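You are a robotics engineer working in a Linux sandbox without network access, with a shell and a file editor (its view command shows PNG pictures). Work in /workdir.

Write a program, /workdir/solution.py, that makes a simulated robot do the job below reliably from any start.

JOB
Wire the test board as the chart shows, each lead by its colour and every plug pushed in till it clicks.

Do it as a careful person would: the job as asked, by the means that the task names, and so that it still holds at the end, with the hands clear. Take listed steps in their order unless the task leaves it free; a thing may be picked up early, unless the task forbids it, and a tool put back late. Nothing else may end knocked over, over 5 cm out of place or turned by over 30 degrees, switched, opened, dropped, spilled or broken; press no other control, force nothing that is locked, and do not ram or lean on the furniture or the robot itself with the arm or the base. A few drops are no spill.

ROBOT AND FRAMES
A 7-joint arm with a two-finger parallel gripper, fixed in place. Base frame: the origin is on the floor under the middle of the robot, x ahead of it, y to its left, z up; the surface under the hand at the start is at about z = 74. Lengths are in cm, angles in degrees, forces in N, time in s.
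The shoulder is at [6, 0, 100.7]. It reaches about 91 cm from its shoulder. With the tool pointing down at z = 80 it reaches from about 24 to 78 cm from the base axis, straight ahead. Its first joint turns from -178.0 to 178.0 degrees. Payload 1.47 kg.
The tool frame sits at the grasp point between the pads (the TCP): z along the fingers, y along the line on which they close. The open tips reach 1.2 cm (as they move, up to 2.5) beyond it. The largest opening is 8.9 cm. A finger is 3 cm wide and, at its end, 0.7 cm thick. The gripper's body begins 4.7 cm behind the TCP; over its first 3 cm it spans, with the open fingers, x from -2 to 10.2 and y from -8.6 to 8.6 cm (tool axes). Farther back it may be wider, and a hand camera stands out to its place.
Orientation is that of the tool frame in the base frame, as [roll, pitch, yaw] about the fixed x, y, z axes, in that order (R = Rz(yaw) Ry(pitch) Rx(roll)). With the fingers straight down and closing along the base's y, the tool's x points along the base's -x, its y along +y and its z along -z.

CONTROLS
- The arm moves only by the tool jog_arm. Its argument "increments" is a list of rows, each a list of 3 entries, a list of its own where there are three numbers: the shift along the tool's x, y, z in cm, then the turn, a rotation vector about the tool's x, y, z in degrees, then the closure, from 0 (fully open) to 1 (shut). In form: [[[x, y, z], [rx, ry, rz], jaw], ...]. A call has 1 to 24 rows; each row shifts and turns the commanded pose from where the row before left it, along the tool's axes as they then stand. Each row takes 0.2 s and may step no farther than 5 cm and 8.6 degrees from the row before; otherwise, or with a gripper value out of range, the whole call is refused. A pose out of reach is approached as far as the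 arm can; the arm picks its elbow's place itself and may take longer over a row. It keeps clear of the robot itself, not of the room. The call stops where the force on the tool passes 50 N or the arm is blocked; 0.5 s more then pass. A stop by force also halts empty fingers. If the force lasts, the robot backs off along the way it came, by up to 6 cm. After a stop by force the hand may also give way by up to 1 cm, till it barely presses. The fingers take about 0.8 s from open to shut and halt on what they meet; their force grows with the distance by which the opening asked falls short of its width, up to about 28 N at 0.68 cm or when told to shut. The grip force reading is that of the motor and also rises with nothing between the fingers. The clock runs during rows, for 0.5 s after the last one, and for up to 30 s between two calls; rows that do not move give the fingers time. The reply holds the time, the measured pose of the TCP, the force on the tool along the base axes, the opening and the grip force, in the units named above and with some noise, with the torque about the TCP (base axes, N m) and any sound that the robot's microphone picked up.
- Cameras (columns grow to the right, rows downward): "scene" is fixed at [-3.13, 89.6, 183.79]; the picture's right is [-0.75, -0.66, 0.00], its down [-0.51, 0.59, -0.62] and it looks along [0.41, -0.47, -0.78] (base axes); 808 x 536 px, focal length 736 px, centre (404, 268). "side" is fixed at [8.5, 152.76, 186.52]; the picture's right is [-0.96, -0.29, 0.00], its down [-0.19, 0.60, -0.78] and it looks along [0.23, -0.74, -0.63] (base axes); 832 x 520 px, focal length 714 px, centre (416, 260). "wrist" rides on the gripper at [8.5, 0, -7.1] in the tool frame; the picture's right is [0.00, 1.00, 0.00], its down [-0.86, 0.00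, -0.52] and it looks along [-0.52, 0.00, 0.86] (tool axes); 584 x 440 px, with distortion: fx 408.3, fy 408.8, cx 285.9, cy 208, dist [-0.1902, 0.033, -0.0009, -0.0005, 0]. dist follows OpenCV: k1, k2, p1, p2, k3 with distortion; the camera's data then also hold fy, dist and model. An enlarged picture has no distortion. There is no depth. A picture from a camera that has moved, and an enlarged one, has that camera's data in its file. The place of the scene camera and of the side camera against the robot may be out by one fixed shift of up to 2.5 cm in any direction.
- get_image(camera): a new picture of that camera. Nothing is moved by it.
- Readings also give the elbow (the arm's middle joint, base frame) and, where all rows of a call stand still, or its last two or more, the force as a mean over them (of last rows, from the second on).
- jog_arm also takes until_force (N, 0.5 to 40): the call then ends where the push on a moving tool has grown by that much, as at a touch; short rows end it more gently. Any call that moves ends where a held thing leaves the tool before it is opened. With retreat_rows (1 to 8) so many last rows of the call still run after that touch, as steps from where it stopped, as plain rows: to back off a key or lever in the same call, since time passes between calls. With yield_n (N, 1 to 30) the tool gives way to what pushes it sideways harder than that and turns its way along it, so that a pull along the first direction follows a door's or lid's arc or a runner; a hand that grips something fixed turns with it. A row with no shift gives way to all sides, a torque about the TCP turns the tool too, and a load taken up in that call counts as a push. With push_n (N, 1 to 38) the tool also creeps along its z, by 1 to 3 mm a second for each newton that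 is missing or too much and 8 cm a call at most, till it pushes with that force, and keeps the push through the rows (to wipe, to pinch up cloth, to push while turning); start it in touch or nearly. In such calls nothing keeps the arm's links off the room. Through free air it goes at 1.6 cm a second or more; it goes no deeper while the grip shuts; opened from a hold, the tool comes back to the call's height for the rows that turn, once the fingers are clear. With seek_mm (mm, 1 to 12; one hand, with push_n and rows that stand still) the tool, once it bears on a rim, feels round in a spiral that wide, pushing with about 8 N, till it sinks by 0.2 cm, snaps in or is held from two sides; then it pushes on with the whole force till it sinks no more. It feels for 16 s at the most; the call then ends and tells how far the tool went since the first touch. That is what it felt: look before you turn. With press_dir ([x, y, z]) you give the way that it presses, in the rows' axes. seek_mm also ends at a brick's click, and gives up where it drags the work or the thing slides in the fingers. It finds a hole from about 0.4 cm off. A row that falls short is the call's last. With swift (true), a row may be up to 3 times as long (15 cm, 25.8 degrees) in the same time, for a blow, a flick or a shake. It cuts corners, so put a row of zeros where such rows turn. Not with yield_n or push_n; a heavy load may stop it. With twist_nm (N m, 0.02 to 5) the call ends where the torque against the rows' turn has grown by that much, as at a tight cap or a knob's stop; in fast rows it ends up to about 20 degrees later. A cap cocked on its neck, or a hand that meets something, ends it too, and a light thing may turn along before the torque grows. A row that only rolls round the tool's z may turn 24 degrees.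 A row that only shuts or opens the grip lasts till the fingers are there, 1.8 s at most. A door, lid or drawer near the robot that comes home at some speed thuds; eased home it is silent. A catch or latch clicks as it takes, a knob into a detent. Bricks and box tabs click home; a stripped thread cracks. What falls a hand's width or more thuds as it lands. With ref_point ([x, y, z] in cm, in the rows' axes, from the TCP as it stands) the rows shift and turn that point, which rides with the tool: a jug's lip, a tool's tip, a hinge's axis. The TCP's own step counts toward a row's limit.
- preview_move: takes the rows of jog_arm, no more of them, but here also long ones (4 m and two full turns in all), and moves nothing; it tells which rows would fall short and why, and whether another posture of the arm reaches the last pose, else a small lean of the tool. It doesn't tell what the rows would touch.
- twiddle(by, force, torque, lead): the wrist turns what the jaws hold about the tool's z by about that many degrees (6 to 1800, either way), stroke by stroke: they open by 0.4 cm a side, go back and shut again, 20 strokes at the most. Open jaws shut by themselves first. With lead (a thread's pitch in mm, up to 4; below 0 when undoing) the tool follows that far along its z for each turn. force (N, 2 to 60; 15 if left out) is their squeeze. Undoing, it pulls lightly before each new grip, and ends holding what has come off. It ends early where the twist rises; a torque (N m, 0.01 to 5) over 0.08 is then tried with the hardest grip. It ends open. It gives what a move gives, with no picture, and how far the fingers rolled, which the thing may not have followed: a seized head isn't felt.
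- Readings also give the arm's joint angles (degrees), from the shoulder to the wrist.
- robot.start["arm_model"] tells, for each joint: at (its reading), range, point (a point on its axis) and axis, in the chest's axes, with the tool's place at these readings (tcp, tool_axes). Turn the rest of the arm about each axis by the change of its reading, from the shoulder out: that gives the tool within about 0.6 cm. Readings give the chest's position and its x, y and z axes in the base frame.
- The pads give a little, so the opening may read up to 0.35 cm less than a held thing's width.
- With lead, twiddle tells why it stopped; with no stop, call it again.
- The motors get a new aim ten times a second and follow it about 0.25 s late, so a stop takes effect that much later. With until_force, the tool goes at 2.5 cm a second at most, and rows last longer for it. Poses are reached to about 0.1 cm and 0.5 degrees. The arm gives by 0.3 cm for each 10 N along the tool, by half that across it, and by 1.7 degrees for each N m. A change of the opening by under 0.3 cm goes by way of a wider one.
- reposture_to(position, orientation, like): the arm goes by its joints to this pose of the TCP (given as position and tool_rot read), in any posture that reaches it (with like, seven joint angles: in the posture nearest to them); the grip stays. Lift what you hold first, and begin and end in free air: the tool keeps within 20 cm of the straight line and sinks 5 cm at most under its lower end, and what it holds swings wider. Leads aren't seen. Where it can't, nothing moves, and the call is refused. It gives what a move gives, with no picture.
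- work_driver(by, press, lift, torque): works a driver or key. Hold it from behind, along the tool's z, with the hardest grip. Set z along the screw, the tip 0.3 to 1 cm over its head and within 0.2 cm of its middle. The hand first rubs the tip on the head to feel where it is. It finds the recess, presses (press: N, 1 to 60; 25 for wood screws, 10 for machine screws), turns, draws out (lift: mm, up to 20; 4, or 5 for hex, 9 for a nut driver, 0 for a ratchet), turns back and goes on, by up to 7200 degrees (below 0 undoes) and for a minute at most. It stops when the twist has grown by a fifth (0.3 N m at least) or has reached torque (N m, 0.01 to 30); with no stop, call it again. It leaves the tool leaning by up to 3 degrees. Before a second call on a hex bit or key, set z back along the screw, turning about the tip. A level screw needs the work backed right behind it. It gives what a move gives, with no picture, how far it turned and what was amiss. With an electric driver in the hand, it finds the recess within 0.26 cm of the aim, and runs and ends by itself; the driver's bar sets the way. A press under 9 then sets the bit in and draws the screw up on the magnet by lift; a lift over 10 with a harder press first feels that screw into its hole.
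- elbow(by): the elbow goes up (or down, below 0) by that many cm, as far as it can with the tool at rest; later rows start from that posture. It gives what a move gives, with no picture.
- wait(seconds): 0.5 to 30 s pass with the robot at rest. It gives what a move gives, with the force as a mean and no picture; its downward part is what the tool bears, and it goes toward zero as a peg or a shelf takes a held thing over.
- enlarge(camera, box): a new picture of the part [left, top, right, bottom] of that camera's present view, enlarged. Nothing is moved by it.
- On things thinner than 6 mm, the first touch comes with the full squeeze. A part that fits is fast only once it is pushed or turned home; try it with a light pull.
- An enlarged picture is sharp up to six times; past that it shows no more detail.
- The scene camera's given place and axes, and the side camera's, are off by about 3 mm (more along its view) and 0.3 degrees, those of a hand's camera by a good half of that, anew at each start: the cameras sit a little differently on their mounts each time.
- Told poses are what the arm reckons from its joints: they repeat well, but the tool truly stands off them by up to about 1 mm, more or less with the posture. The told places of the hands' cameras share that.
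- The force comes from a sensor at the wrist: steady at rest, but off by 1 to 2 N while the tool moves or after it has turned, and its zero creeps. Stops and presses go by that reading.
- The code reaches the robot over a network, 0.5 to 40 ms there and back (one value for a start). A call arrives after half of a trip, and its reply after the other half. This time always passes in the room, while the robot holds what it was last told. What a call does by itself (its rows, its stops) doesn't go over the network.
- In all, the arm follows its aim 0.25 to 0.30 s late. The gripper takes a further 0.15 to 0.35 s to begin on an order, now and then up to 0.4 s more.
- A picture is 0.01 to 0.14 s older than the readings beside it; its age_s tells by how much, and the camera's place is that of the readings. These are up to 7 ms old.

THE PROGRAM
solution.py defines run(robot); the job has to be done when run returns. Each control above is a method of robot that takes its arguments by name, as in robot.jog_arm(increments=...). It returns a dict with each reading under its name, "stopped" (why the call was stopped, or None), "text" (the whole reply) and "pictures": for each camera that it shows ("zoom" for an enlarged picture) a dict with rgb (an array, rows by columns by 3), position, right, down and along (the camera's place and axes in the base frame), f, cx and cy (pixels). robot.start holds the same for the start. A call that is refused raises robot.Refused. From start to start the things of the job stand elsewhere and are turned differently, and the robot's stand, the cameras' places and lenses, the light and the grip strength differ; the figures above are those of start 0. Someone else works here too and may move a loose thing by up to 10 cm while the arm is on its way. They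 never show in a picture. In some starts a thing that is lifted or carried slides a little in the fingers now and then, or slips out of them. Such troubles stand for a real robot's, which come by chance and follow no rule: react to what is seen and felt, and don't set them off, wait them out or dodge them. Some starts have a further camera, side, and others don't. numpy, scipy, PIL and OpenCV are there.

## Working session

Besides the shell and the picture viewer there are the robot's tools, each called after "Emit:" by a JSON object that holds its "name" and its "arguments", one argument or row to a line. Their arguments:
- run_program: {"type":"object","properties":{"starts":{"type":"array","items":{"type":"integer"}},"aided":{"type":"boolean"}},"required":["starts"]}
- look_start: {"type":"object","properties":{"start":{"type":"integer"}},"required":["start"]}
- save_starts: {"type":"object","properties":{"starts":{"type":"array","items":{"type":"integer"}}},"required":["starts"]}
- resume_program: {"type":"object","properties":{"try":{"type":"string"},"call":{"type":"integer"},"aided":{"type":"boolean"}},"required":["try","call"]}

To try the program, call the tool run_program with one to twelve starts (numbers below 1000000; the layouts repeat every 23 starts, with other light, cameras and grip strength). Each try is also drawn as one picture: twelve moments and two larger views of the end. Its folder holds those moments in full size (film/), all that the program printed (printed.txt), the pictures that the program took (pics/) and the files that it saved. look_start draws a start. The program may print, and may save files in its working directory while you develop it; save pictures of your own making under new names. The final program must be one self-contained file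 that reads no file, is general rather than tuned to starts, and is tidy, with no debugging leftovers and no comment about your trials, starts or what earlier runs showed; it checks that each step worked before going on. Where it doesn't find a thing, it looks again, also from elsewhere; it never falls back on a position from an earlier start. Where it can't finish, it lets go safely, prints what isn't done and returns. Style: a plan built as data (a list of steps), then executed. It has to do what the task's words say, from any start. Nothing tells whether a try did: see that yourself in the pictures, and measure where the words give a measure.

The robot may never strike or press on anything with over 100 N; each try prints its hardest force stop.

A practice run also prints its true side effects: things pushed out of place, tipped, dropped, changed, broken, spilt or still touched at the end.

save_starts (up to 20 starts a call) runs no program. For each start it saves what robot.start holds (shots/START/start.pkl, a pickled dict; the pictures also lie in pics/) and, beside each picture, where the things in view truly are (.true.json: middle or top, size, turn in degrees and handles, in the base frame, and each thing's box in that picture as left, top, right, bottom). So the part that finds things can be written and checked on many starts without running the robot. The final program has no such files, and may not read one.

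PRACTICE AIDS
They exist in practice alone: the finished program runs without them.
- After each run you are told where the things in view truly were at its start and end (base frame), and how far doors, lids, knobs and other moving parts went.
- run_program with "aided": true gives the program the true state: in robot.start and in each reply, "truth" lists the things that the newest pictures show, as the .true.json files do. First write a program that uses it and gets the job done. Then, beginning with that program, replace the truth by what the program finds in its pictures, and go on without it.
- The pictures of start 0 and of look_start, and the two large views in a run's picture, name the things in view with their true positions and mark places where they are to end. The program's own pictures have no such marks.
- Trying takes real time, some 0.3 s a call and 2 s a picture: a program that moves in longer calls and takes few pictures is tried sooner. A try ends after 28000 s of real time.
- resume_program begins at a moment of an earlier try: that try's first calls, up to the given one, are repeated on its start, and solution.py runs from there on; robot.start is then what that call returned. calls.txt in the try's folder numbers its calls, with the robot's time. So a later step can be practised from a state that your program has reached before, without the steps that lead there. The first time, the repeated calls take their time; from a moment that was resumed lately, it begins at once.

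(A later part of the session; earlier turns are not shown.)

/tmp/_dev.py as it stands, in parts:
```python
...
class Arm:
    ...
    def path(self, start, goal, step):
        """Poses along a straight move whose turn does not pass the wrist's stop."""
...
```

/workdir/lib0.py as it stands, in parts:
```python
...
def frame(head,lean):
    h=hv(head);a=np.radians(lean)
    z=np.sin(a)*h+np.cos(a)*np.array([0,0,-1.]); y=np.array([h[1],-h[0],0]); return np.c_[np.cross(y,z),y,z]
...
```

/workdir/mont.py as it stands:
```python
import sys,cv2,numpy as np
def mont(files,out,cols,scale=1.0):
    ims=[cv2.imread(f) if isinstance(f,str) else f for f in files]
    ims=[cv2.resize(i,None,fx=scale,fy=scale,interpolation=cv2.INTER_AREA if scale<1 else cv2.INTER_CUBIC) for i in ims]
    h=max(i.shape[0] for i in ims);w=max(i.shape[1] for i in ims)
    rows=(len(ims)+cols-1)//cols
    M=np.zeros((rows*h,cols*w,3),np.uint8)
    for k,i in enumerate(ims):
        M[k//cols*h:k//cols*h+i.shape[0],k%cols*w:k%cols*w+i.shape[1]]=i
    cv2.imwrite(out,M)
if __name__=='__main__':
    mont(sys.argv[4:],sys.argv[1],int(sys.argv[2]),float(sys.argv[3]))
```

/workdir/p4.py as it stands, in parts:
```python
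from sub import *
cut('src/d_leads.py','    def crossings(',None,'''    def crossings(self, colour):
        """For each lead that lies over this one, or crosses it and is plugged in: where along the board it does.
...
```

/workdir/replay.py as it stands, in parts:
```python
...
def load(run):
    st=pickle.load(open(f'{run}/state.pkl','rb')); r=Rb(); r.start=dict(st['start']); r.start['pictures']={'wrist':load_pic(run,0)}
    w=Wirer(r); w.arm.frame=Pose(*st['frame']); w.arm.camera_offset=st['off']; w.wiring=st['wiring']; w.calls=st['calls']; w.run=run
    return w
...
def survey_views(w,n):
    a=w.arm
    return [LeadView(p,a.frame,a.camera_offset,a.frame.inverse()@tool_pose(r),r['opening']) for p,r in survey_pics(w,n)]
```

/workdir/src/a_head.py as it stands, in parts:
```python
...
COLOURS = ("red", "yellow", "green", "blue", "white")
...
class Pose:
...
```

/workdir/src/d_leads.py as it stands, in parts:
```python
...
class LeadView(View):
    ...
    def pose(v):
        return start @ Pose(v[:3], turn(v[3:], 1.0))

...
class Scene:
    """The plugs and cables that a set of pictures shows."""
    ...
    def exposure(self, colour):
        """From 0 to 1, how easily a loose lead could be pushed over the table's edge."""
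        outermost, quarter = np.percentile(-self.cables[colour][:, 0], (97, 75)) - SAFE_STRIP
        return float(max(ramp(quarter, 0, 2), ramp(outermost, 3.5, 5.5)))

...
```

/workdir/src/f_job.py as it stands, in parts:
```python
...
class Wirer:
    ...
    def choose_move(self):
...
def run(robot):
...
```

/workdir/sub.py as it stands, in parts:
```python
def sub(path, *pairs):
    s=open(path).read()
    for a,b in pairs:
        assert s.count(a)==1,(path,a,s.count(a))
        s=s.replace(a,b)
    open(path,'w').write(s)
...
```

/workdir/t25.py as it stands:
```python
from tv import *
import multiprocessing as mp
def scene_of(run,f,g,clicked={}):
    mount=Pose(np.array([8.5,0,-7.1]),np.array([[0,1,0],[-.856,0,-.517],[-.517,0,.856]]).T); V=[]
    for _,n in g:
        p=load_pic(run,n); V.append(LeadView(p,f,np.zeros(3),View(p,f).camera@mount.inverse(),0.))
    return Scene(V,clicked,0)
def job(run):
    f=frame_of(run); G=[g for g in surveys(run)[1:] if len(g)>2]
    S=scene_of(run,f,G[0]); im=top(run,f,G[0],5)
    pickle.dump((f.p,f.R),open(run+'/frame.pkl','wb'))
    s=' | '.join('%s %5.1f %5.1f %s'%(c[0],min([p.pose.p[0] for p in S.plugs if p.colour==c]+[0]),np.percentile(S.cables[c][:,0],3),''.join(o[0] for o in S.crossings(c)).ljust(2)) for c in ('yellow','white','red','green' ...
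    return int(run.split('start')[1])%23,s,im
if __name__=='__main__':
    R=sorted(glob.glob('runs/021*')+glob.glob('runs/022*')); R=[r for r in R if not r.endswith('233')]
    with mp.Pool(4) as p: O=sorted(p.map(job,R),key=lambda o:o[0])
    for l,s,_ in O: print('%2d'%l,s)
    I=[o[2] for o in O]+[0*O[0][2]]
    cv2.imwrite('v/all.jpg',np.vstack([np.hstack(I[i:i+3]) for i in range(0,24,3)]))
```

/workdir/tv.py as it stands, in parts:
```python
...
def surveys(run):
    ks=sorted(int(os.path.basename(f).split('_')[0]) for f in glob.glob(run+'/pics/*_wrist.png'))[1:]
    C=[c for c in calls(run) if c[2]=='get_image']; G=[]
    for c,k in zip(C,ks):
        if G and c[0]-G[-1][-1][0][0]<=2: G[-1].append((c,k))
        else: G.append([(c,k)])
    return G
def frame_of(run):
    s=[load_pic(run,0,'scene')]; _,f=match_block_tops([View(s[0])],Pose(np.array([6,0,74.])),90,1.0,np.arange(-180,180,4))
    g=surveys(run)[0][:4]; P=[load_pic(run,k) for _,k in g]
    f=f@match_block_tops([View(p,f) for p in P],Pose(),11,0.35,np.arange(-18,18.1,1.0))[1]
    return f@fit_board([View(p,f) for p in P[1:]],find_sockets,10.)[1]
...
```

```bash
cd /workdir && python3 - <<'E'
from sub import *
sub('src/d_leads.py',("np.percentile(-self.cables[colour][:, 0], (97, 75))","np.percentile(np.r_[0, -self.cables[colour][:, 0]], (97, 75))"))
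E
./build.sh dev; cat dev.py | head -20
cat > t26.py <<'E'
from t25 import *
def job2(run):
    p,R=pickle.load(open(run+'/frame.pkl','rb')) if os.path.exists(run+'/frame.pkl') else (None,None)
    f=Pose(p,R) if p is not None else frame_of(run)
    G=[g for g in surveys(run)[1:] if len(g)>4]; out=[]
    counts=[]
    def hc(self,plug):
        n=int(np.sum(np.abs(np.linalg.norm(self.cables[plug.colour] - plug.pose.p, axis=1) - 7.0) < 4.5)); counts.append((n,plug.colour,np.round(plug.pose.p,1).tolist(),cur[0])); return True
    Scene.has_cable=hc; cur=[0]
    for g in G[:10:2]+G[10:][-3:]:
        cur[0]=g[-1][0][1]; scene_of(run,f,g)
    counts.sort()
    return run,len(G),counts[:3]
if __name__=='__main__':
    R=sorted(glob.glob('runs/021*')+glob.glob('runs/022*'))
    with mp.Pool(2) as p:
        for o in p.imap(job2,R): print(*o,flush=True)
E
OMP_NUM_THREADS=1 timeout 570 python3 t26.py
```

```text
import pickle,time,glob,os,sys,json
SRC=['a_head','b_view','b2_arm','c_board','d_leads','e_grasp','f_job']
_s=''.join(open(f'/workdir/src/{n}.py').read() for n in SRC if os.path.exists(f'/workdir/src/{n}.py'))
if os.environ.get('DBG'): _s=_s.replace('#DBG ','')
open('/tmp/_dev.py','w').write(_s)
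exec(compile(_s,'/tmp/_dev.py','exec'))
np.set_printoptions(precision=2,suppress=True,linewidth=170)
from mont import mont
def bgr(rgb): return np.ascontiguousarray(np.clip(rgb,0,255).astype(np.uint8)[:,:,::-1])
runs/021_start100 14 [(38, 'yellow', [-18.2, 6.4, 0.7], 392.0), (52, 'white', [-18.4, 22.9, 0.7], 733.0), (58, 'green', [-5.5, 31.3, 0.7], 30.8)]
runs/021_start102 12 [(42, 'red', [-17.9, -27.1, 0.7], 494.8), (45, 'red', [-12.8, 13.6, 0.7], 494.8), (54, 'red', [-17.9, -27.0, 0.7], 45.2)]
runs/021_start103 14 [(17, 'white', [-16.4, -20.8, 0.7], 357.4), (23, 'white', [-16.4, -20.8, 0.7], 548.0), (29, 'white', [-16.5, 20.1, 0.7], 713.8)]
runs/021_start104 11 [(42, 'white', [-15.0, -20.2, 0.7], 615.5), (45, 'white', [-16.5, 20.6, 0.7], 502.3), (45, 'white', [-16.5, 20.6, 0.7], 615.5)]
runs/021_start109 13 [(45, 'white', [-21.5, 31.3, 0.7], 791.9), (46, 'white', [-21.5, 31.2, 0.7], 539.6), (48, 'blue', [-5.6, -24.6, 0.7], 31.9)]
runs/021_start92 14 [(44, 'white', [-16.6, -9.8, 0.7], 500.6), (46, 'yellow', [-19.1, -19.5, 0.7], 500.6), (47, 'green', [-9.5, -38.6, 0.7], 380.9)]
runs/021_start93 12 [(47, 'white', [-17.3, -24.8, 0.7], 39.3), (56, 'red', [-15.8, 26.4, 0.7], 521.7), (57, 'white', [-17.4, -24.8, 0.7], 351.3)]
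runs/021_start95 14 [(36, 'green', [-15.9, -38.1, 0.7], 203.7), (40, 'yellow', [-15.6, -30.2, 0.7], 203.7), (48, 'white', [-16.2, 23.4, 0.7], 203.7)]
runs/021_start96 14 [(27, 'white', [-16.1, -18.6, 0.7], 532.3), (45, 'yellow', [-21.3, 29.7, 0.7], 374.0), (49, 'white', [-16.0, -18.6, 0.7], 699.1)]
runs/021_start97 14 [(16, 'white', [-17.4, -15.5, 0.7], 323.6), (49, 'red', [-9.7, 32.0, 0.7], 500.7), (51, 'red', [-9.7, 31.9, 0.7], 323.6)]
runs/021_start98 15 [(44, 'yellow', [-22.5, 16.6, 0.7], 921.0), (45, 'yellow', [-22.5, 16.6, 0.7], 498.4), (46, 'red', [-12.5, 12.5, 0.7], 130.1)]
runs/021_start99 12 [(41, 'green', [-18.7, -37.8, 0.7], 855.2), (48, 'yellow', [-18.9, -18.7, 0.7], 214.6), (49, 'green', [-13.4, -29.1, 0.7], 685.5)]
runs/022_start232 16 [(10, 'red', [-0.5, -31.2, 0.7], 34.0), (36, 'green', [-12.7, 23.7, 0.7], 903.3), (39, 'red', [-9.2, -10.6, 0.7], 260.7)]
runs/022_start233 15 [(52, 'red', [-21.5, 22.0, 0.7], 37.9), (55, 'red', [-21.5, 22.0, 0.7], 396.4), (56, 'white', [-16.2, 23.5, 0.7], 631.6)]
runs/022_start239 15 [(40, 'white', [-19.1, 33.2, 0.7], 623.8), (42, 'white', [-19.1, 33.1, 0.7], 518.0), (43, 'yellow', [-12.9, 16.8, 0.7], 518.0)]
runs/022_start243 14 [(44, 'yellow', [-16.8, -20.3, 0.7], 582.5), (48, 'green', [-17.1, -36.0, 0.7], 405.5), (51, 'red', [-21.4, 5.5, 0.7], 206.8)]
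runs/022_start244 11 [(64, 'red', [-1.2, -31.8, 0.7], 359.1), (65, 'red', [-13.6, 3.1, 0.7], 723.8), (68, 'red', [-1.3, -31.7, 0.7], 550.9)]
runs/022_start245 45 [(27, 'white', [-16.7, -16.4, 1.2], 349.8), (27, 'white', [-16.7, -16.4, 1.3], 507.0), (33, 'yellow', [-15.3, -25.9, 0.7], 507.0)]
runs/022_start246 11 [(49, 'green', [-8.3, -18.2, 0.7], 42.4), (50, 'red', [-13.1, -29.3, 0.7], 220.3), (50, 'yellow', [-20.0, 16.8, 0.7], 220.3)]
runs/022_start248 13 [(49, 'red', [-11.3, 29.3, 0.7], 34.6), (49, 'white', [-15.5, 23.1, 0.7], 377.9), (51, 'red', [-11.4, 29.4, 0.7], 221.7)]
runs/022_start249 12 [(42, 'yellow', [-18.5, 16.6, 0.7], 713.2), (46, 'yellow', [-18.4, 16.6, 0.7], 528.5), (55, 'blue', [-4.8, 25.3, 0.7], 49.4)]
runs/022_start250 16 [(31, 'white', [-17.9, -14.1, 0.7], 375.6), (34, 'white', [-17.6, -14.0, 1.0], 457.8), (40, 'yellow', [-17.9, -24.9, 0.7], 226.3)]
runs/022_start251 45 [(0, 'yellow', [-15.7, 48.7, 0.7], 1720.8), (50, 'yellow', [-21.6, 14.3, 0.7], 45.7), (54, 'yellow', [-21.6, 14.4, 0.7], 250.2)]
runs/022_start252 13 [(63, 'white', [-17.3, 29.8, 0.7], 468.5), (64, 'blue', [-3.9, -26.3, 0.7], 45.6), (67, 'red', [-12.3, 14.1, 1.1], 169.5)]
```

```bash
cd /workdir && cat replay.py && cat > t27.py <<'E'
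from replay import *
import multiprocessing as mp
def job(run):
    w=load(run); n=min(int(os.path.basename(f)[6:9]) for f in glob.glob(run+'/scene_*.jpg') if len(os.path.basename(f))==13)
    V=survey_views(w,n); S=Scene(V,{},0); w.clicked={}; w.scene=S
    m=w.choose_move()
    return '%2d %s expo %s -> %s %s %s %s cost %.1f'%(int(run.split('start')[1])%23,run,' '.join('%s%.1f'%(c[0],S.exposure(c)) for c in COLOURS),m.plug.colour,m.plug.pose.p,m.socket,m.landing and m.landing.p,m.cost)
if __name__=='__main__':
    with mp.Pool(2) as p:
        for o in p.imap(job,sorted(glob.glob('runs/019*')+glob.glob('runs/020*'))): print(o,flush=True)
E
OMP_NUM_THREADS=1 timeout 570 python3 t27.py
```

```text
from dev import *
from PIL import Image
class Rb: pass
def load_pic(run,n,name='wrist'):
    d=json.load(open(f'{run}/pics/{n:03d}_{name}.json')); d['rgb']=np.array(Image.open(f'{run}/pics/{n:03d}_{name}.png').convert('RGB')); return d
def load(run):
    st=pickle.load(open(f'{run}/state.pkl','rb')); r=Rb(); r.start=dict(st['start']); r.start['pictures']={'wrist':load_pic(run,0)}
    w=Wirer(r); w.arm.frame=Pose(*st['frame']); w.arm.camera_offset=st['off']; w.wiring=st['wiring']; w.calls=st['calls']; w.run=run
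    return w
def survey_pics(w,n):
    ks=sorted(int(os.path.basename(f).split('_')[0]) for f in glob.glob(w.run+'/pics/*_wrist.png'))[1:]
    cs=[int(l.split()[0]) for l in open(w.run+'/calls.txt') if 'get_image' in l]
    m=dict(zip(cs,ks)); cs=[c for c in cs if n-10<c<=n][-5:]
    return [(load_pic(w.run,m[c]),next(w.calls[j] for j in range(c,0,-1) if 'position' in w.calls.get(j,{}))) for c in cs]
def survey_views(w,n):
    a=w.arm
    return [LeadView(p,a.frame,a.camera_offset,a.frame.inverse()@tool_pose(r),r['opening']) for p,r in survey_pics(w,n)]
12 runs/019_start12 expo r0.0 y1.0 g0.0 b0.0 w0.0 -> yellow [-20.14  14.77   0.7 ] A None cost 0.0
13 runs/019_start13 expo r0.0 y1.0 g0.0 b0.0 w0.0 -> yellow [-19.13  16.41   0.7 ] A None cost 0.0
14 runs/019_start14 expo r0.0 y0.4 g0.0 b0.0 w0.0 -> green [ -8.52 -21.61   0.7 ] DOOR None cost 1.2
16 runs/019_start16 expo r0.0 y1.0 g0.0 b0.0 w0.0 -> yellow [-20.09  16.8    0.7 ] A None cost 0.0
18 runs/019_start18 expo r0.0 y1.0 g0.0 b0.0 w0.0 -> yellow [-19.78  11.89   0.69] A None cost 0.0
19 runs/019_start19 expo r0.0 y1.0 g0.0 b0.0 w0.0 -> yellow [-18.8   16.61   0.7 ] A None cost 0.2
 5 runs/019_start28 expo r0.0 y1.0 g0.0 b0.0 w0.2 -> yellow [-21.    17.39   0.7 ] A None cost 0.0
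 3 runs/019_start3 expo r1.0 y1.0 g0.0 b0.0 w0.9 -> red [-21.49  22.05   0.7 ] SCALE None cost 0.0
20 runs/020_start20 expo r0.0 y1.0 g0.0 b0.0 w0.0 -> yellow [-18.97  16.07   0.7 ] A None cost 0.0
22 runs/020_start22 expo r0.0 y1.0 g0.0 b0.0 w0.2 -> yellow [-19.38   9.79   0.69] A None cost 0.0
 9 runs/020_start32 expo r0.0 y1.0 g0.0 b0.0 w0.8 -> yellow [-20.74 -22.66   0.7 ] VALVES None cost 0.0
13 runs/020_start36 expo r0.0 y1.0 g0.0 b0.0 w0.0 -> yellow [-19.24  16.31   0.7 ] A None cost 0.0
15 runs/020_start38 expo r0.0 y0.6 g0.0 b0.0 w0.7 -> white [-16.22 -16.49   1.24] LAMP None cost 0.2
16 runs/020_start39 expo r0.0 y1.0 g0.0 b0.0 w0.0 -> yellow [-20.03  16.81   0.7 ] A None cost 0.0
21 runs/020_start44 expo r0.0 y1.0 g0.0 b0.0 w0.1 -> yellow [-21.69  14.24   0.7 ] A None cost 0.0
 2 runs/020_start48 expo r0.0 y0.0 g0.0 b0.0 w0.0 -> blue [ -2.68 -24.25   0.7 ] None None cost 5.8
```

View /workdir/v/all.jpg

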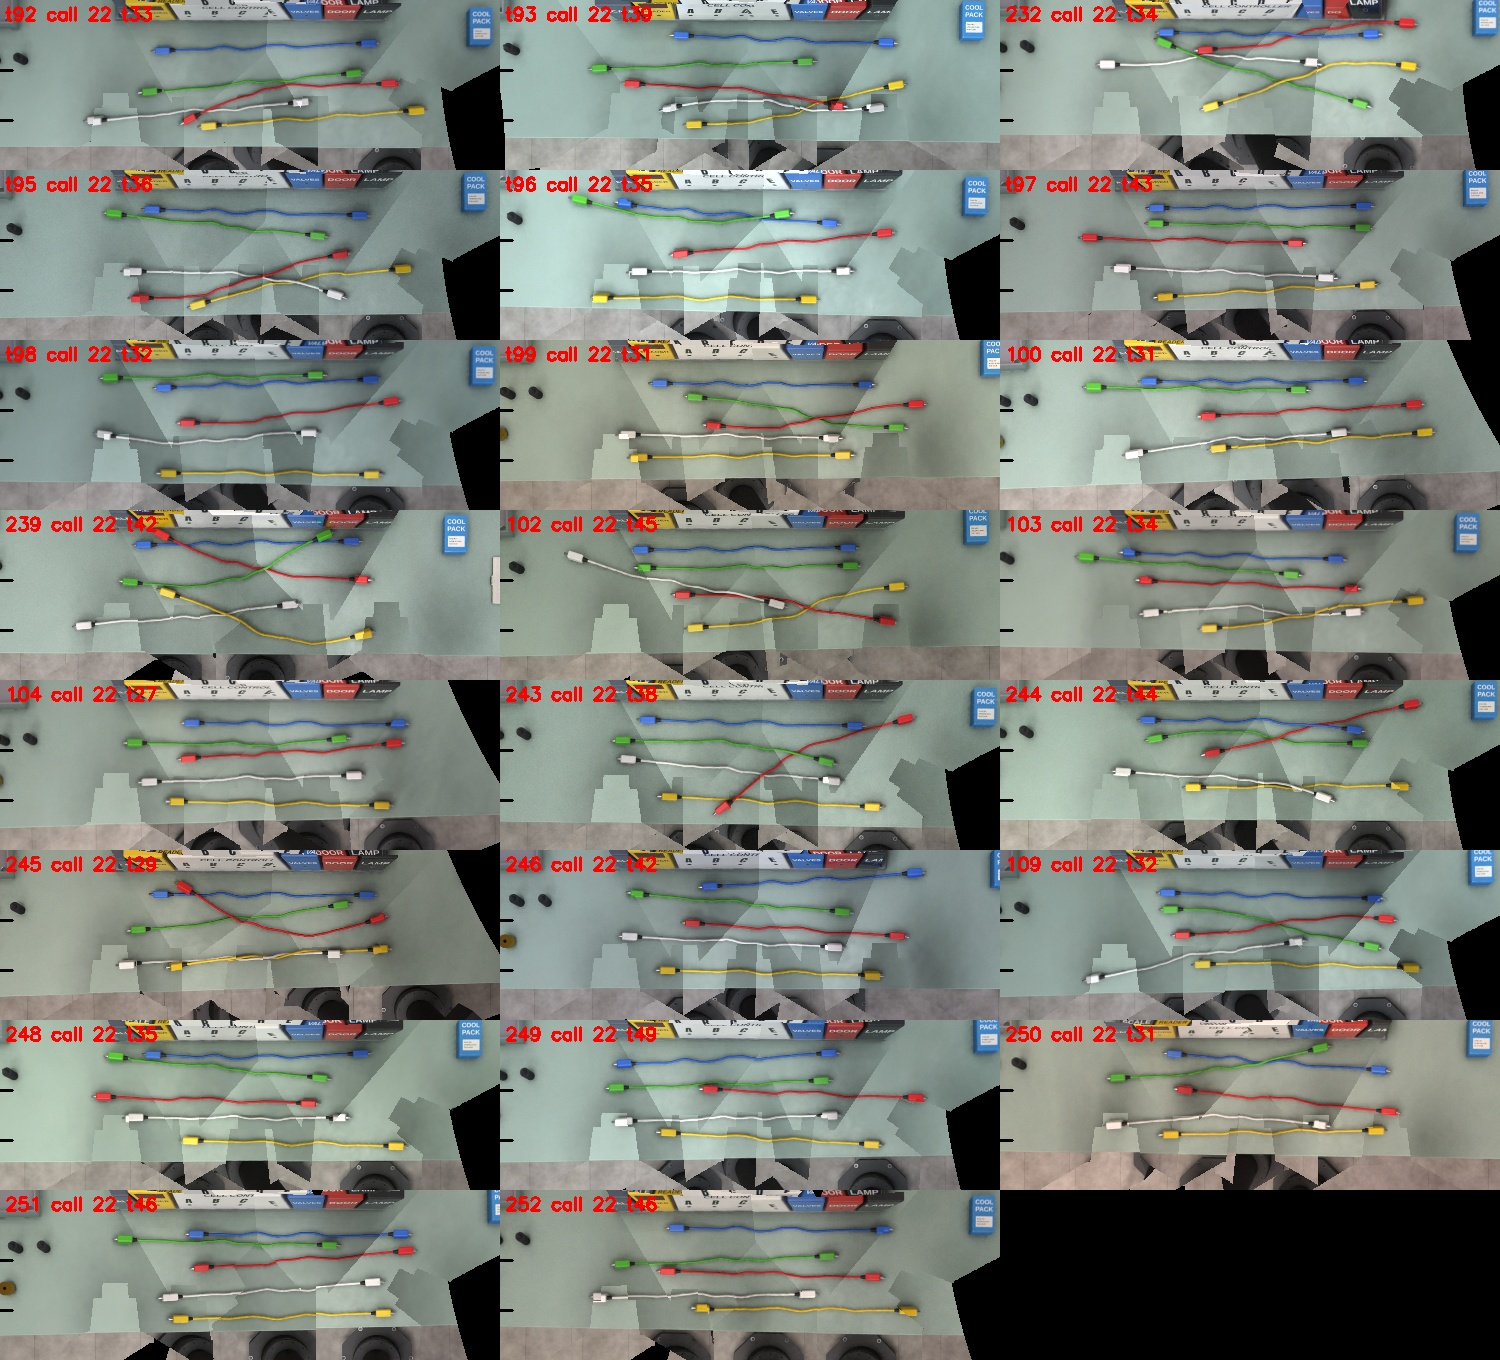

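Emit:
{"name": "run_program", "arguments": {
  "starts": [245,251,49,46,59,55,52,71],
  "aided": true
}}

```text
start 245: the program crashed; ended at 1705 s after 747 calls; force stops 0; side effects: tb yellow lead b is still touched; picture: runs/026_start245/film.png
truly, at the start (base frame, cm): yellow lead middle [52.4, 5.8, 74.6]; yellow plug middle [65.7, 21.2, 74.9], turned -47.0 degrees; yellow plug middle [38.5, -9.2, 74.7], turned 137.0 degrees; white lead middle [58.8, 12.6, 74.4]; white plug middle [73.0, 27.4, 74.7], turned 151.0 degrees; white plug middle [44.8, -2.2, 75.3], turned -17.0 degrees; red lead middle [56.8, 1.0, 74.5]; red plug middle [75.2, 8.7, 75.0], turned 109.0 degrees; red plug middle [43.0, -13.2, 74.7], turned -32.0 degrees; green lead middle [63.1, 5.7, 74.3]; green plug middle [76.3, 21.3, 74.7], turned -123.0 degrees; green plug middle [50.3, -10.3, 74.7], turned -156.0 degrees; blue lead middle [62.8, -1.2, 74.3]; blue plug middle [77.8, 12.8, 74.7], turned 43.0 degrees; blue plug middle [47.9, -15.2, 74.7], turned -20.0 degrees; cool pack middle [36.6, -34.4, 74.8], turned -135.0 degrees
truly, at the end (base frame, cm): yellow lead middle [50.8, 6.6, 89.6]; yellow plug middle [50.5, -2.1, 79.5], turned 23.0 degrees; yellow plug middle [61.2, 8.4, 97.8], turned -49.0 degrees; white lead middle [52.7, -4.9, 79.9]; white plug middle [65.8, -2.9, 78.1], turned 157.0 degrees; white plug middle [49.9, -17.7, 78.1], turned -31.0 degrees; red lead middle [70.1, 14.4, 75.7]; red plug middle [69.3, 0.3, 77.9], turned -4.0 degrees; red plug middle [84.2, 14.5, 78.0], turned -142.0 degrees; green lead middle [54.0, -0.9, 80.0]; green plug middle [54.4, -14.0, 78.0], turned -112.0 degrees; green plug middle [62.8, -5.9, 78.1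], turned 0.0 degrees; blue lead middle [68.7, 14.4, 75.9]; blue plug middle [79.9, 10.4, 78.0], turned -114.0 degrees; blue plug middle [72.5, 3.4, 77.9], turned 88.0 degrees; test board middle [70.9, -5.8, 81.5], turned -136.0 degrees
Starting over with the yellow lead: the fingers met something beside the plug
dev time cap

start 251: the program ran to its end; ended at 1007 s after 400 calls; force stops 0; side effects: none; picture: runs/026_start251/film.png
truly, at the start (base frame, cm): yellow lead middle [35.1, -13.1, 74.3]; yellow plug middle [49.5, 1.4, 74.7], turned -140.0 degrees; yellow plug middle [20.6, -27.7, 74.7], turned -124.0 degrees; white lead middle [40.1, -15.5, 74.3]; white plug middle [53.9, -0.3, 74.7], turned -130.0 degrees; white plug middle [26.3, -30.6, 74.7], turned -138.0 degrees; red lead middle [39.7, -24.3, 74.3]; red plug middle [53.3, -9.1, 74.7], turned -133.0 degrees; red plug middle [26.0, -39.5, 74.7], turned -137.0 degrees; green lead middle [53.2, -16.2, 74.3]; green plug middle [68.3, -2.4, 74.7], turned -136.0 degrees; green plug middle [38.0, -30.0, 74.7], turned -144.0 degrees; blue lead middle [43.8, -27.2, 74.3]; blue plug middle [58.7, -13.2, 74.7], turned -153.0 degrees; blue plug middle [29.0, -41.3, 74.7], turned -128.0 degrees; wiring chart middle [65.2, -41.2, 97.3], turned -135.0 degrees
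truly, at the end (base frame, cm): yellow lead middle [47.0, -16.5, 75.9]; yellow plug middle [61.9, -14.9, 78.0], turned -86.0 degrees; yellow plug middle [44.9, -31.2, 77.9], turned 68.0 degrees; white lead middle [37.5, -25.0, 76.4]; white plug middle [36.2, -39.6, 77.9], turned -39.0 degrees; white plug middle [52.1, -24.2, 77.9], turned 179.0 degrees; red lead middle [56.1, -6.8, 76.3]; red plug middle [55.4, -21.1, 78.0], turned -179.0 degrees; red plug middle [70.3, -6.8, 78.0], turned 55.0 degrees; green lead middle [37.3, -23.9, 75.8]; green plug middle [48.9, -27.3, 78.0], turned -2.0 degrees; green plug middle [40.6, -35.4, 78.0], turned 65.0 degrees; blue lead middle [54.2, -7.6, 75.9]; blue plug middle [58.6, -18.0, 78.0], turned -119.0 degrees; blue plug middle [65.9, -11.0, 78.0], turned 51.0 degrees; pan buffer middle [78.6, 9.8, 75.5], turned 135.0 degrees
The board is wired as the chart shows.

start 49: the program ran to its end; ended at 915 s after 396 calls; force stops 0; side effects: none; picture: runs/026_start49/film.png
truly, at the start (base frame, cm): yellow lead middle [43.0, 16.2, 74.3]; yellow plug middle [38.7, 36.2, 74.7], turned -100.0 degrees; yellow plug middle [45.4, -4.1, 74.7], turned 71.0 degrees; white lead middle [44.1, 28.9, 74.4]; white plug middle [45.4, 49.3, 74.7], turned 99.0 degrees; white plug middle [40.4, 8.8, 74.8], turned -108.0 degrees; red lead middle [43.2, 27.9, 74.5]; red plug middle [40.2, 47.9, 74.7], turned -55.0 degrees; red plug middle [48.3, 8.1, 74.7], turned -53.0 degrees; green lead middle [54.4, 32.8, 74.3]; green plug middle [56.8, 53.1, 74.7], turned -95.0 degrees; green plug middle [52.1, 12.4, 74.7], turned -103.0 degrees; blue lead middle [56.8, 24.7, 74.3]; blue plug middle [57.6, 45.2, 74.7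], turned -109.0 degrees; blue plug middle [56.0, 4.2, 74.7], turned -83.0 degrees
truly, at the end (base frame, cm): yellow lead middle [50.8, 26.5, 76.1]; yellow plug middle [60.0, 37.8, 78.0], turned -50.0 degrees; yellow plug middle [59.8, 14.3, 78.0], turned -106.0 degrees; white lead middle [50.3, 13.2, 76.4]; white plug middle [59.9, 24.3, 78.0], turned -10.0 degrees; white plug middle [59.7, 2.2, 78.0], turned -110.0 degrees; red lead middle [50.4, 39.1, 75.9]; red plug middle [60.1, 49.4, 78.0], turned -45.0 degrees; red plug middle [60.0, 28.8, 77.9], turned 146.0 degrees; green lead middle [49.3, 13.6, 75.9]; green plug middle [59.8, 8.2, 78.0], turned 78.0 degrees; green plug middle [59.9, 19.8, 78.0], turned 115.0 degrees; blue lead middle [49.4, 38.5, 76.1]; blue plug middle [60.0, 33.3, 78.0], turned 100.0 degrees; blue plug middle [60.1, 43.4, 78.0], turned 97.0 degrees; pan buffer middle [53.7, 72.5, 75.5], turned 180.0 degrees
The board is wired as the chart shows.

start 46: the program ran to its end; ended at 954 s after 405 calls; force stops 0; side effects: none; picture: runs/026_start46/film.png
truly, at the start (base frame, cm): yellow lead middle [42.3, 19.7, 74.3]; yellow plug middle [40.7, 40.1, 74.7], turned -91.0 degrees; yellow plug middle [43.9, -0.7, 74.7], turned -74.0 degrees; white lead middle [43.6, 42.5, 74.3]; white plug middle [41.8, 62.9, 74.7], turned -79.0 degrees; white plug middle [45.4, 22.1, 74.7], turned -94.0 degrees; red lead middle [47.6, 24.6, 74.3]; red plug middle [42.0, 44.0, 74.7], turned -81.0 degrees; red plug middle [49.2, 4.3, 74.7], turned -117.0 degrees; green lead middle [49.3, 31.9, 74.3]; green plug middle [47.4, 52.3, 74.7], turned -33.0 degrees; green plug middle [51.3, 11.5, 74.7], turned -112.0 degrees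; blue lead middle [56.5, 29.0, 74.3]; blue plug middle [55.7, 49.5, 74.7], turned -104.0 degrees; blue plug middle [57.2, 8.6, 74.7], turned -79.0 degrees; test board middle [65.7, 32.0, 81.5], turned -90.0 degrees
truly, at the end (base frame, cm): yellow lead middle [51.1, 32.1, 76.0]; yellow plug middle [60.2, 44.0, 78.0], turned -61.0 degrees; yellow plug middle [60.2, 20.4, 78.0], turned 115.0 degrees; white lead middle [50.7, 18.9, 76.0]; white plug middle [60.2, 30.5, 78.0], turned -39.0 degrees; white plug middle [60.2, 8.4, 77.9], turned -175.0 degrees; red lead middle [50.6, 44.8, 76.0]; red plug middle [60.2, 35.0, 78.0], turned 133.0 degrees; red plug middle [60.2, 55.6, 78.0], turned 104.0 degrees; green lead middle [49.6, 19.8, 76.0]; green plug middle [60.2, 14.4, 78.0], turned -68.0 degrees; green plug middle [60.2, 25.9, 78.0], turned 168.0 degrees; blue lead middle [49.6, 44.3, 76.0]; blue plug middle [60.2, 49.6, 78.0], turned -62.0 degrees; blue plug middle [60.2, 39.4, 78.0], turned 100.0 degrees; pan buffer middle [53.7, 77.5, 75.5], turned 180.0 degrees
Starting over with the red lead: the fingers shut to 0.35 cm on the red plug
Starting over with the red lead: the fingers shut to 0.56 cm on the red plug
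The board is wired as the chart shows.

start 59: the program ran to its end; ended at 1016 s after 431 calls; force stops 0; side effects: none; picture: runs/026_start59/film.png
truly, at the start (base frame, cm): yellow lead middle [46.1, 18.4, 74.3]; yellow plug middle [46.8, 38.9, 74.7], turned -62.0 degrees; yellow plug middle [45.4, -2.0, 74.7], turned -80.0 degrees; white lead middle [52.3, 26.6, 74.3]; white plug middle [54.1, 47.0, 74.7], turned 93.0 degrees; white plug middle [50.5, 6.2, 74.7], turned -178.0 degrees; red lead middle [55.8, 10.9, 74.5]; red plug middle [44.9, 28.0, 74.9], turned 25.0 degrees; red plug middle [62.7, -8.2, 74.7], turned -157.0 degrees; green lead middle [57.2, 27.7, 74.4]; green plug middle [57.8, 48.1, 74.7], turned -19.0 degrees; green plug middle [54.4, 7.5, 74.8], turned -104.0 degrees; blue lead middle [61.8, 22.4, 74.3]; blue plug middle [62.1, 42.9, 74.7], turned -107.0 degrees; blue plug middle [61.5, 1.9, 74.7], turned -61.0 degrees; test board middle [70.2, 22.8, 81.5], turned -89.0 degrees
truly, at the end (base frame, cm): yellow lead middle [57.2, 25.0, 77.3]; yellow plug middle [64.4, 34.7, 77.9], turned -31.0 degrees; yellow plug middle [64.8, 11.2, 77.9], turned -143.0 degrees; white lead middle [55.5, 10.4, 76.0]; white plug middle [64.7, 21.2, 78.0], turned -2.0 degrees; white plug middle [65.1, -0.9, 78.0], turned 141.0 degrees; red lead middle [55.0, 35.8, 76.4]; red plug middle [64.3, 46.3, 78.1], turned -89.0 degrees; red plug middle [64.7, 25.7, 78.0], turned -57.0 degrees; green lead middle [56.2, 13.8, 76.1]; green plug middle [64.8, 16.7, 78.1], turned 175.0 degrees; green plug middle [65.0, 5.1, 78.0], turned 91.0 degrees; blue lead middle [53.8, 34.5, 77.2]; blue plug middle [64.6, 30.2, 78.0], turned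 68.0 degrees; blue plug middle [64.4, 40.3, 78.0], turned -98.0 degrees; cool pack middle [65.2, -23.5, 74.8], turned -90.0 degrees
Starting over with the red lead: the fingers shut to 1.96 cm on the red plug
Starting over with the red lead: the fingers shut to 1.96 cm on the red plug
The board is wired as the chart shows.

start 55: the program ran to its end; ended at 1068 s after 448 calls; force stops 0; side effects: none; picture: runs/026_start55/film.png
truly, at the start (base frame, cm): yellow lead middle [36.9, 4.1, 74.4]; yellow plug middle [43.4, 23.3, 74.7], turned -107.0 degrees; yellow plug middle [35.6, -15.7, 74.7], turned -130.0 degrees; white lead middle [38.9, 19.5, 74.3]; white plug middle [37.0, 39.9, 74.7], turned -82.0 degrees; white plug middle [41.2, -0.8, 74.7], turned -101.0 degrees; red lead middle [48.8, 5.0, 74.3]; red plug middle [54.8, 24.4, 74.7], turned -115.0 degrees; red plug middle [46.4, -15.2, 74.7], turned -131.0 degrees; green lead middle [47.4, 11.0, 74.5]; green plug middle [45.6, 31.0, 74.7], turned -176.0 degrees; green plug middle [54.9, -7.7, 75.0], turned 16.0 degrees; blue lead middle [53.4, 7.5, 74.3]; blue plug middle [52.9, 28.0, 74.7], turned 111.0 degrees; blue plug middle [53.8, -13.0, 74.7], turned 94.0 degrees
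truly, at the end (base frame, cm): yellow lead middle [45.7, 7.1, 75.9]; yellow plug middle [54.7, 19.0, 78.0], turned 82.0 degrees; yellow plug middle [54.8, -4.6, 78.0], turned -140.0 degrees; white lead middle [45.4, -5.7, 76.0]; white plug middle [54.8, 5.5, 78.0], turned 73.0 degrees; white plug middle [54.8, -16.6, 78.0], turned -118.0 degrees; red lead middle [45.1, 20.4, 75.9]; red plug middle [54.7, 30.6, 78.0], turned -68.0 degrees; red plug middle [54.8, 10.0, 78.0], turned -123.0 degrees; green lead middle [44.2, -5.0, 76.0]; green plug middle [54.8, -10.6, 78.0], turned -24.0 degrees; green plug middle [54.8, 1.0, 77.9], turned -142.0 degrees; blue lead middle [44.2, 19.7, 76.0]; blue plug middle [54.7, 24.6, 78.0], turned 58.0 degrees; blue plug middle [54.7, 14.5, 78.1], turned -22.0 degrees; cool pack middle [55.2, -33.5, 74.8], turned -90.0 degrees
The board is wired as the chart shows.

start 52: the program ran to its end; ended at 1030 s after 437 calls; force stops 0; side effects: none; picture: runs/026_start52/film.png
truly, at the start (base frame, cm): yellow lead middle [38.6, 13.4, 74.3]; yellow plug middle [38.5, 33.9, 74.7], turned -95.0 degrees; yellow plug middle [38.8, -7.1, 74.7], turned -78.0 degrees; white lead middle [45.4, 26.0, 74.3]; white plug middle [45.9, 46.4, 74.7], turned -89.0 degrees; white plug middle [46.8, 5.6, 74.7], turned -86.0 degrees; red lead middle [50.3, 9.5, 74.3]; red plug middle [48.5, 29.9, 74.7], turned -55.0 degrees; red plug middle [53.2, -10.7, 74.7], turned -88.0 degrees; green lead middle [57.7, 24.9, 74.3]; green plug middle [57.2, 45.4, 74.7], turned -86.0 degrees; green plug middle [58.3, 4.5, 74.7], turned -95.0 degrees; blue lead middle [56.5, 14.1, 74.3]; blue plug middle [55.4, 34.6, 74.7], turned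 -104.0 degrees; blue plug middle [57.5, -6.3, 74.7], turned -78.0 degrees; test board middle [65.1, 17.6, 81.5], turned -89.0 degrees
truly, at the end (base frame, cm): yellow lead middle [50.6, 17.4, 75.8]; yellow plug middle [59.5, 29.5, 78.0], turned 66.0 degrees; yellow plug middle [59.8, 5.9, 78.0], turned 167.0 degrees; white lead middle [50.4, 4.9, 76.0]; white plug middle [59.7, 16.0, 78.0], turned -116.0 degrees; white plug middle [59.9, -6.1, 78.0], turned -152.0 degrees; red lead middle [49.8, 30.6, 76.1]; red plug middle [59.6, 20.5, 78.1], turned 167.0 degrees; red plug middle [59.4, 41.1, 78.0], turned 100.0 degrees; green lead middle [55.2, 12.2, 77.3]; green plug middle [59.7, 11.5, 77.9], turned 38.0 degrees; green plug middle [59.8, 0.1, 78.0], turned 88.0 degrees; blue lead middle [51.3, 26.0, 75.9]; blue plug middle [59.5, 35.1, 78.0], turned 69.0 degrees; blue plug middle [59.5, 24.8, 78.0], turned 92.0 degrees; pan buffer middle [53.7, 62.5, 75.5], turned 180.0 degrees
Starting over with the red lead: the fingers shut to 1.96 cm on the red plug
The board is wired as the chart shows.

start 71: the program ran to its end; ended at 1004 s after 421 calls; force stops 0; side effects: none; picture: runs/026_start71/film.png
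truly, at the start (base frame, cm): yellow lead middle [43.2, 11.5, 74.4]; yellow plug middle [37.2, 31.0, 74.7], turned -38.0 degrees; yellow plug middle [45.5, -8.4, 74.7], turned -51.0 degrees; white lead middle [46.4, 31.4, 74.3]; white plug middle [45.4, 51.8, 74.7], turned -72.0 degrees; white plug middle [46.0, 11.0, 74.7], turned -94.0 degrees; red lead middle [51.7, 12.2, 74.3]; red plug middle [48.4, 32.3, 74.7], turned 56.0 degrees; red plug middle [54.0, -8.0, 74.7], turned -64.0 degrees; green lead middle [43.5, 20.9, 74.4]; green plug middle [49.7, 40.3, 74.8], turned -112.0 degrees; green plug middle [38.0, 1.1, 74.7], turned -15.0 degrees; blue lead middle [51.6, 19.5, 74.4]; blue plug middle [51.8, 39.9, 74.7], turned -105.0 degrees; blue plug middle [51.8, -1.0, 74.7], turned -76.0 degrees
truly, at the end (base frame, cm): yellow lead middle [43.9, 24.3, 76.2]; yellow plug middle [53.0, 11.7, 78.0], turned -84.0 degrees; yellow plug middle [53.0, 35.3, 78.0], turned 120.0 degrees; white lead middle [45.9, 11.8, 76.4]; white plug middle [53.0, 21.8, 77.9], turned 23.0 degrees; white plug middle [53.0, -0.3, 78.0], turned 154.0 degrees; red lead middle [43.3, 36.3, 75.9]; red plug middle [52.9, 46.9, 78.0], turned -66.0 degrees; red plug middle [53.0, 26.3, 78.0], turned -114.0 degrees; green lead middle [42.4, 11.5, 76.0]; green plug middle [53.0, 5.7, 78.0], turned 112.0 degrees; green plug middle [53.0, 17.3, 78.0], turned -98.0 degrees; blue lead middle [42.3, 35.8, 75.9]; blue plug middle [52.9, 30.8, 78.0], turned -63.0 degrees; blue plug middle [52.9, 41.0, 78.0], turned 99.0 degrees; pan buffer middle [48.7, 67.5, 75.5], turned 180.0 degrees
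The board is wired as the chart shows.
```

```bash
cd /workdir && grep -E 'MOVE|TROUBLE|SNAG|REFUSED| pushed|seen' runs/026_start245/log.txt | cut -c1-190; python3 mont.py v/m.jpg 3 0.55 $(ls runs/026_start245/scene_*.jpg | sort -t_ -k3 -n)
```

```text
22 t28 seen 0 clicked 0 empty [] pops 0 unseen {} cpu 16.8
22 t28 MOVE white [-16.34 -16.39   1.31] LAMP None cost 0.14 o 2.8 slide 0.0 tool [-16.39 -15.13   3.35] lean 22 roll -0 held [0.4  0.   2.37] cpu 17.0
37 t80 pushed 3.0 [0.14 0.27 0.33] ['snap'] roll -0
51 t96 seen 1 clicked 1 empty [] pops 0 unseen {} cpu 26.5
51 t96 MOVE white [-18.14   9.82   0.69] D None cost 0.03 o 2.8 slide 0.0 tool [-18.04   8.63   2.88] lean 20 roll 0 held [ 0.37 -0.    2.47] cpu 26.6
67 t138 pushed 3.0 [0.22 0.11 0.22] ['snap'] roll -0
81 t154 seen 2 clicked 2 empty [] pops 0 unseen {} cpu 37.7
81 t154 MOVE blue [-4.66 17.8   0.69] None None cost 3.60 o 0.0 slide 0.0 tool [-3.03 17.    2.56] lean 0 roll -35 held [ 0.8 -2.4  0.6] cpu 39.3
101 t198 seen 2 clicked 2 empty [] pops 0 unseen {} cpu 48.6
101 t198 MOVE red [ -9.55 -25.32   0.7 ] SCALE [-10.5  -9.4  46. ] cost 0.78 o 2.1 slide 0.0 tool [-10.09 -24.52   2.96] lean 12 roll 7 held [ 0.43 -0.    2.42] cpu 50.4
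127 t294 pushed 3.0 [-0.07  0.23  0.14] ['snap'] roll 14
141 t311 seen 3 clicked 3 empty [] pops 0 unseen {} cpu 60.3
141 t311 MOVE red [-13.17  -7.45   0.71] C None cost 2.63 o 2.1 slide 0.0 tool [-13.45  -6.28   2.88] lean 20 roll -0 held [0.38 0.15 2.45] cpu 60.5
157 t353 pushed 3.0 [-0.14 -0.01  0.21] ['snap'] roll -0
171 t369 seen 4 clicked 4 empty [] pops 0 unseen {} cpu 68.8
171 t369 MOVE green [ -6.71 -18.05   0.69] E [ -8. -33.  46.] cost 0.04 o 2.8 slide 0.0 tool [ -6.9  -16.87   2.88] lean 20 roll 0 held [ 0.37 -0.    2.46] cpu 70.1
197 t460 pushed 3.0 [0.09 0.04 0.29] ['snap'] roll -0
211 t476 seen 5 clicked 5 empty [] pops 0 unseen {} cpu 79.5
211 t476 MOVE green [ -9.12 -38.15   0.7 ] DOOR None cost 0.03 o 2.8 slide 0.0 tool [ -9.61 -37.06   2.88] lean 20 roll -0 held [ 0.38 -0.    2.46] cpu 79.6
226 t515 pushed 3.0 [0.05 0.09 0.19] ['snap'] roll -0
240 t531 seen 6 clicked 6 empty [] pops 0 unseen {} cpu 87.2
240 t531 MOVE blue [-11.36  16.04   0.7 ] READER [ -8.  -12.4  46. ] cost 0.03 o 2.8 slide 0.0 tool [-11.15  14.87   2.88] lean 20 roll 0 held [0.37 0.   2.46] cpu 88.0
267 t622 pushed 3.0 [0.16 0.15 0.25] ['snap'] roll -0
281 t637 seen 7 clicked 7 empty [] pops 0 unseen {} cpu 96.2
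281 t637 MOVE blue [-10.04 -16.05   0.7 ] B None cost 1.62 o 2.1 slide 0.0 tool [-10.5  -14.6    2.77] lean 12 roll 0 held [1.06 0.   2.34] cpu 96.4
297 t681 pushed 3.0 [-0.1   0.1   0.23] ['snap'] roll -0
311 t696 seen 8 clicked 8 empty [] pops 0 unseen {} cpu 103.5
311 t696 MOVE yellow [ -4.7  -37.38   0.7 ] A [-15.5 -21.   46. ] cost 0.03 o 2.8 slide 0.0 tool [ -4.57 -36.19   2.88] lean 20 roll 0 held [0.38 0.   2.46] cpu 104.1
325 t732 SNAG
347 t786 seen 8 clicked 8 empty [] pops 0 unseen {} cpu 116.1
347 t786 MOVE yellow [-18.96  -5.9    0.7 ] A [-10.5 -18.   46. ] cost 0.03 o 2.8 slide 0.0 tool [-18.01  -6.62   2.88] lean 20 roll 0 held [ 0.38 -0.    2.45] cpu 117.5
375 t888 pushed 3.0 [0.2  0.09 0.26] ['snap'] roll -0
389 t903 seen 9 clicked 9 empty [] pops 0 unseen {} cpu 123.7
389 t903 MOVE yellow [-11.7  -19.34   0.7 ] VALVES None cost 2.73 o 2.1 slide 0.0 tool [-12.45 -18.77   2.77] lean 12 roll 0 held [ 0.48 -0.15  2.21] cpu 123.8
396 t917 TROUBLE the fingers met something beside the plug
410 t935 seen 9 clicked 9 empty [] pops 0 unseen {} cpu 128.7
410 t935 MOVE yellow [-12.35 -19.59   0.7 ] VALVES None cost 3.29 o 2.1 slide -2.5 tool [-13.23 -19.07   2.96] lean 12 roll 7 held [ 0.43 -0.15  2.44] cpu 128.8
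422 t961 SNAG
438 t985 seen 8 clicked 8 empty ['LAMP'] pops 0 unseen {} cpu 135.6
438 t985 MOVE white [ -6.24 -24.33   0.71] LAMP None cost 0.03 o 2.8 slide 0.0 tool [ -7.29 -23.75   2.88] lean 20 roll 0 held [ 0.38 -0.    2.46] cpu 135.7
452 t1017 pushed 3.0 [-0.26  0.09 -0.26] [] roll -0
457 t1036 pushed 10.0 [-0.33  0.1  -0.23] [] roll -0
462 t1046 pushed -5.0 [ 0.4   0.05 -0.29] ['snap'] roll -0
485 t1074 seen 9 clicked 9 empty [] pops 0 unseen {} cpu 145.8
485 t1074 MOVE yellow [-1.5  12.    3.95] A [-13. -21.  46.] cost 0.15 o 2.8 slide 0.0 tool [-3.29 12.    5.48] lean 20 roll 0 held [1.16 0.   2.05] cpu 146.4
500 t1115 SNAG
523 t1176 seen 8 clicked 8 empty [] pops 0 unseen {} cpu 158.4
523 t1176 MOVE yellow [-15.56 -18.46   0.71] A [-13. -21.  46.] cost 0.48 o 2.8 slide 0.0 tool [-14.78 -17.89   3.  ] lean 12 roll -7 held [0.42 0.   2.46] cpu 159.2
549 t1266 pushed 3.0 [-0.26  0.18  0.1 ] ['snap'] roll -0
563 t1283 seen 9 clicked 9 empty [] pops 0 unseen {} cpu 165.8
563 t1283 MOVE yellow [-11.68 -16.68   0.71] VALVES None cost 4.66 o 2.1 slide -2.5 tool [-12.46 -16.03   2.96] lean 12 roll 7 held [ 0.43 -0.15  2.43] cpu 166.1
575 t1305 SNAG
592 t1331 seen 9 clicked 9 empty [] pops 0 unseen {} cpu 177.5
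592 t1331 MOVE yellow [-12.02 -18.36   0.7 ] VALVES None cost 0.57 o 2.8 slide 0.0 tool [-12.56 -17.56   3.  ] lean 12 roll 7 held [ 0.42 -0.    2.46] cpu 177.7
603 t1360 SNAG
620 t1389 seen 9 clicked 9 empty [] pops 0 unseen {} cpu 187.2
620 t1389 MOVE yellow [-11.27 -19.     0.7 ] VALVES None cost 0.51 o 2.8 slide 0.0 tool [-11.95 -18.31   3.  ] lean 12 roll 7 held [ 0.42 -0.    2.46] cpu 187.4
634 t1426 pushed 3.0 [-0.58 -0.13  0.41] ['pop'] roll -0
639 t1440 pushed 10.0 [-0.47  0.04  0.43] ['pop'] roll -0
644 t1459 pushed -5.0 [-0.33  0.15  0.68] ['pop'] roll -0
662 t1490 seen 8 clicked 8 empty ['LAMP'] pops 0 unseen {} cpu 196.8
662 t1490 MOVE white [ -6.14 -25.96   0.7 ] LAMP None cost 0.03 o 2.8 slide 0.0 tool [ -7.09 -25.23   2.88] lean 20 roll 0 held [0.38 0.   2.46] cpu 196.9
676 t1522 pushed 3.0 [0.1  0.11 0.15] ['snap'] roll -0
690 t1538 seen 9 clicked 9 empty [] pops 0 unseen {} cpu 202.9
690 t1538 MOVE yellow [-1.5  12.    3.95] A [-13. -21.  46.] cost 0.15 o 2.8 slide 0.0 tool [-3.29 12.    5.48] lean 20 roll 0 held [1.16 0.   2.05] cpu 203.4
706 t1577 SNAG
728 t1635 seen 8 clicked 8 empty [] pops 0 unseen {} cpu 214.7
728 t1635 MOVE yellow [-16.81 -18.04   0.7 ] A [-13. -21.  46.] cost 0.03 o 2.8 slide 0.0 tool [-15.67 -17.7    2.88] lean 20 roll 0 held [0.38 0.   2.46] cpu 216.0
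```

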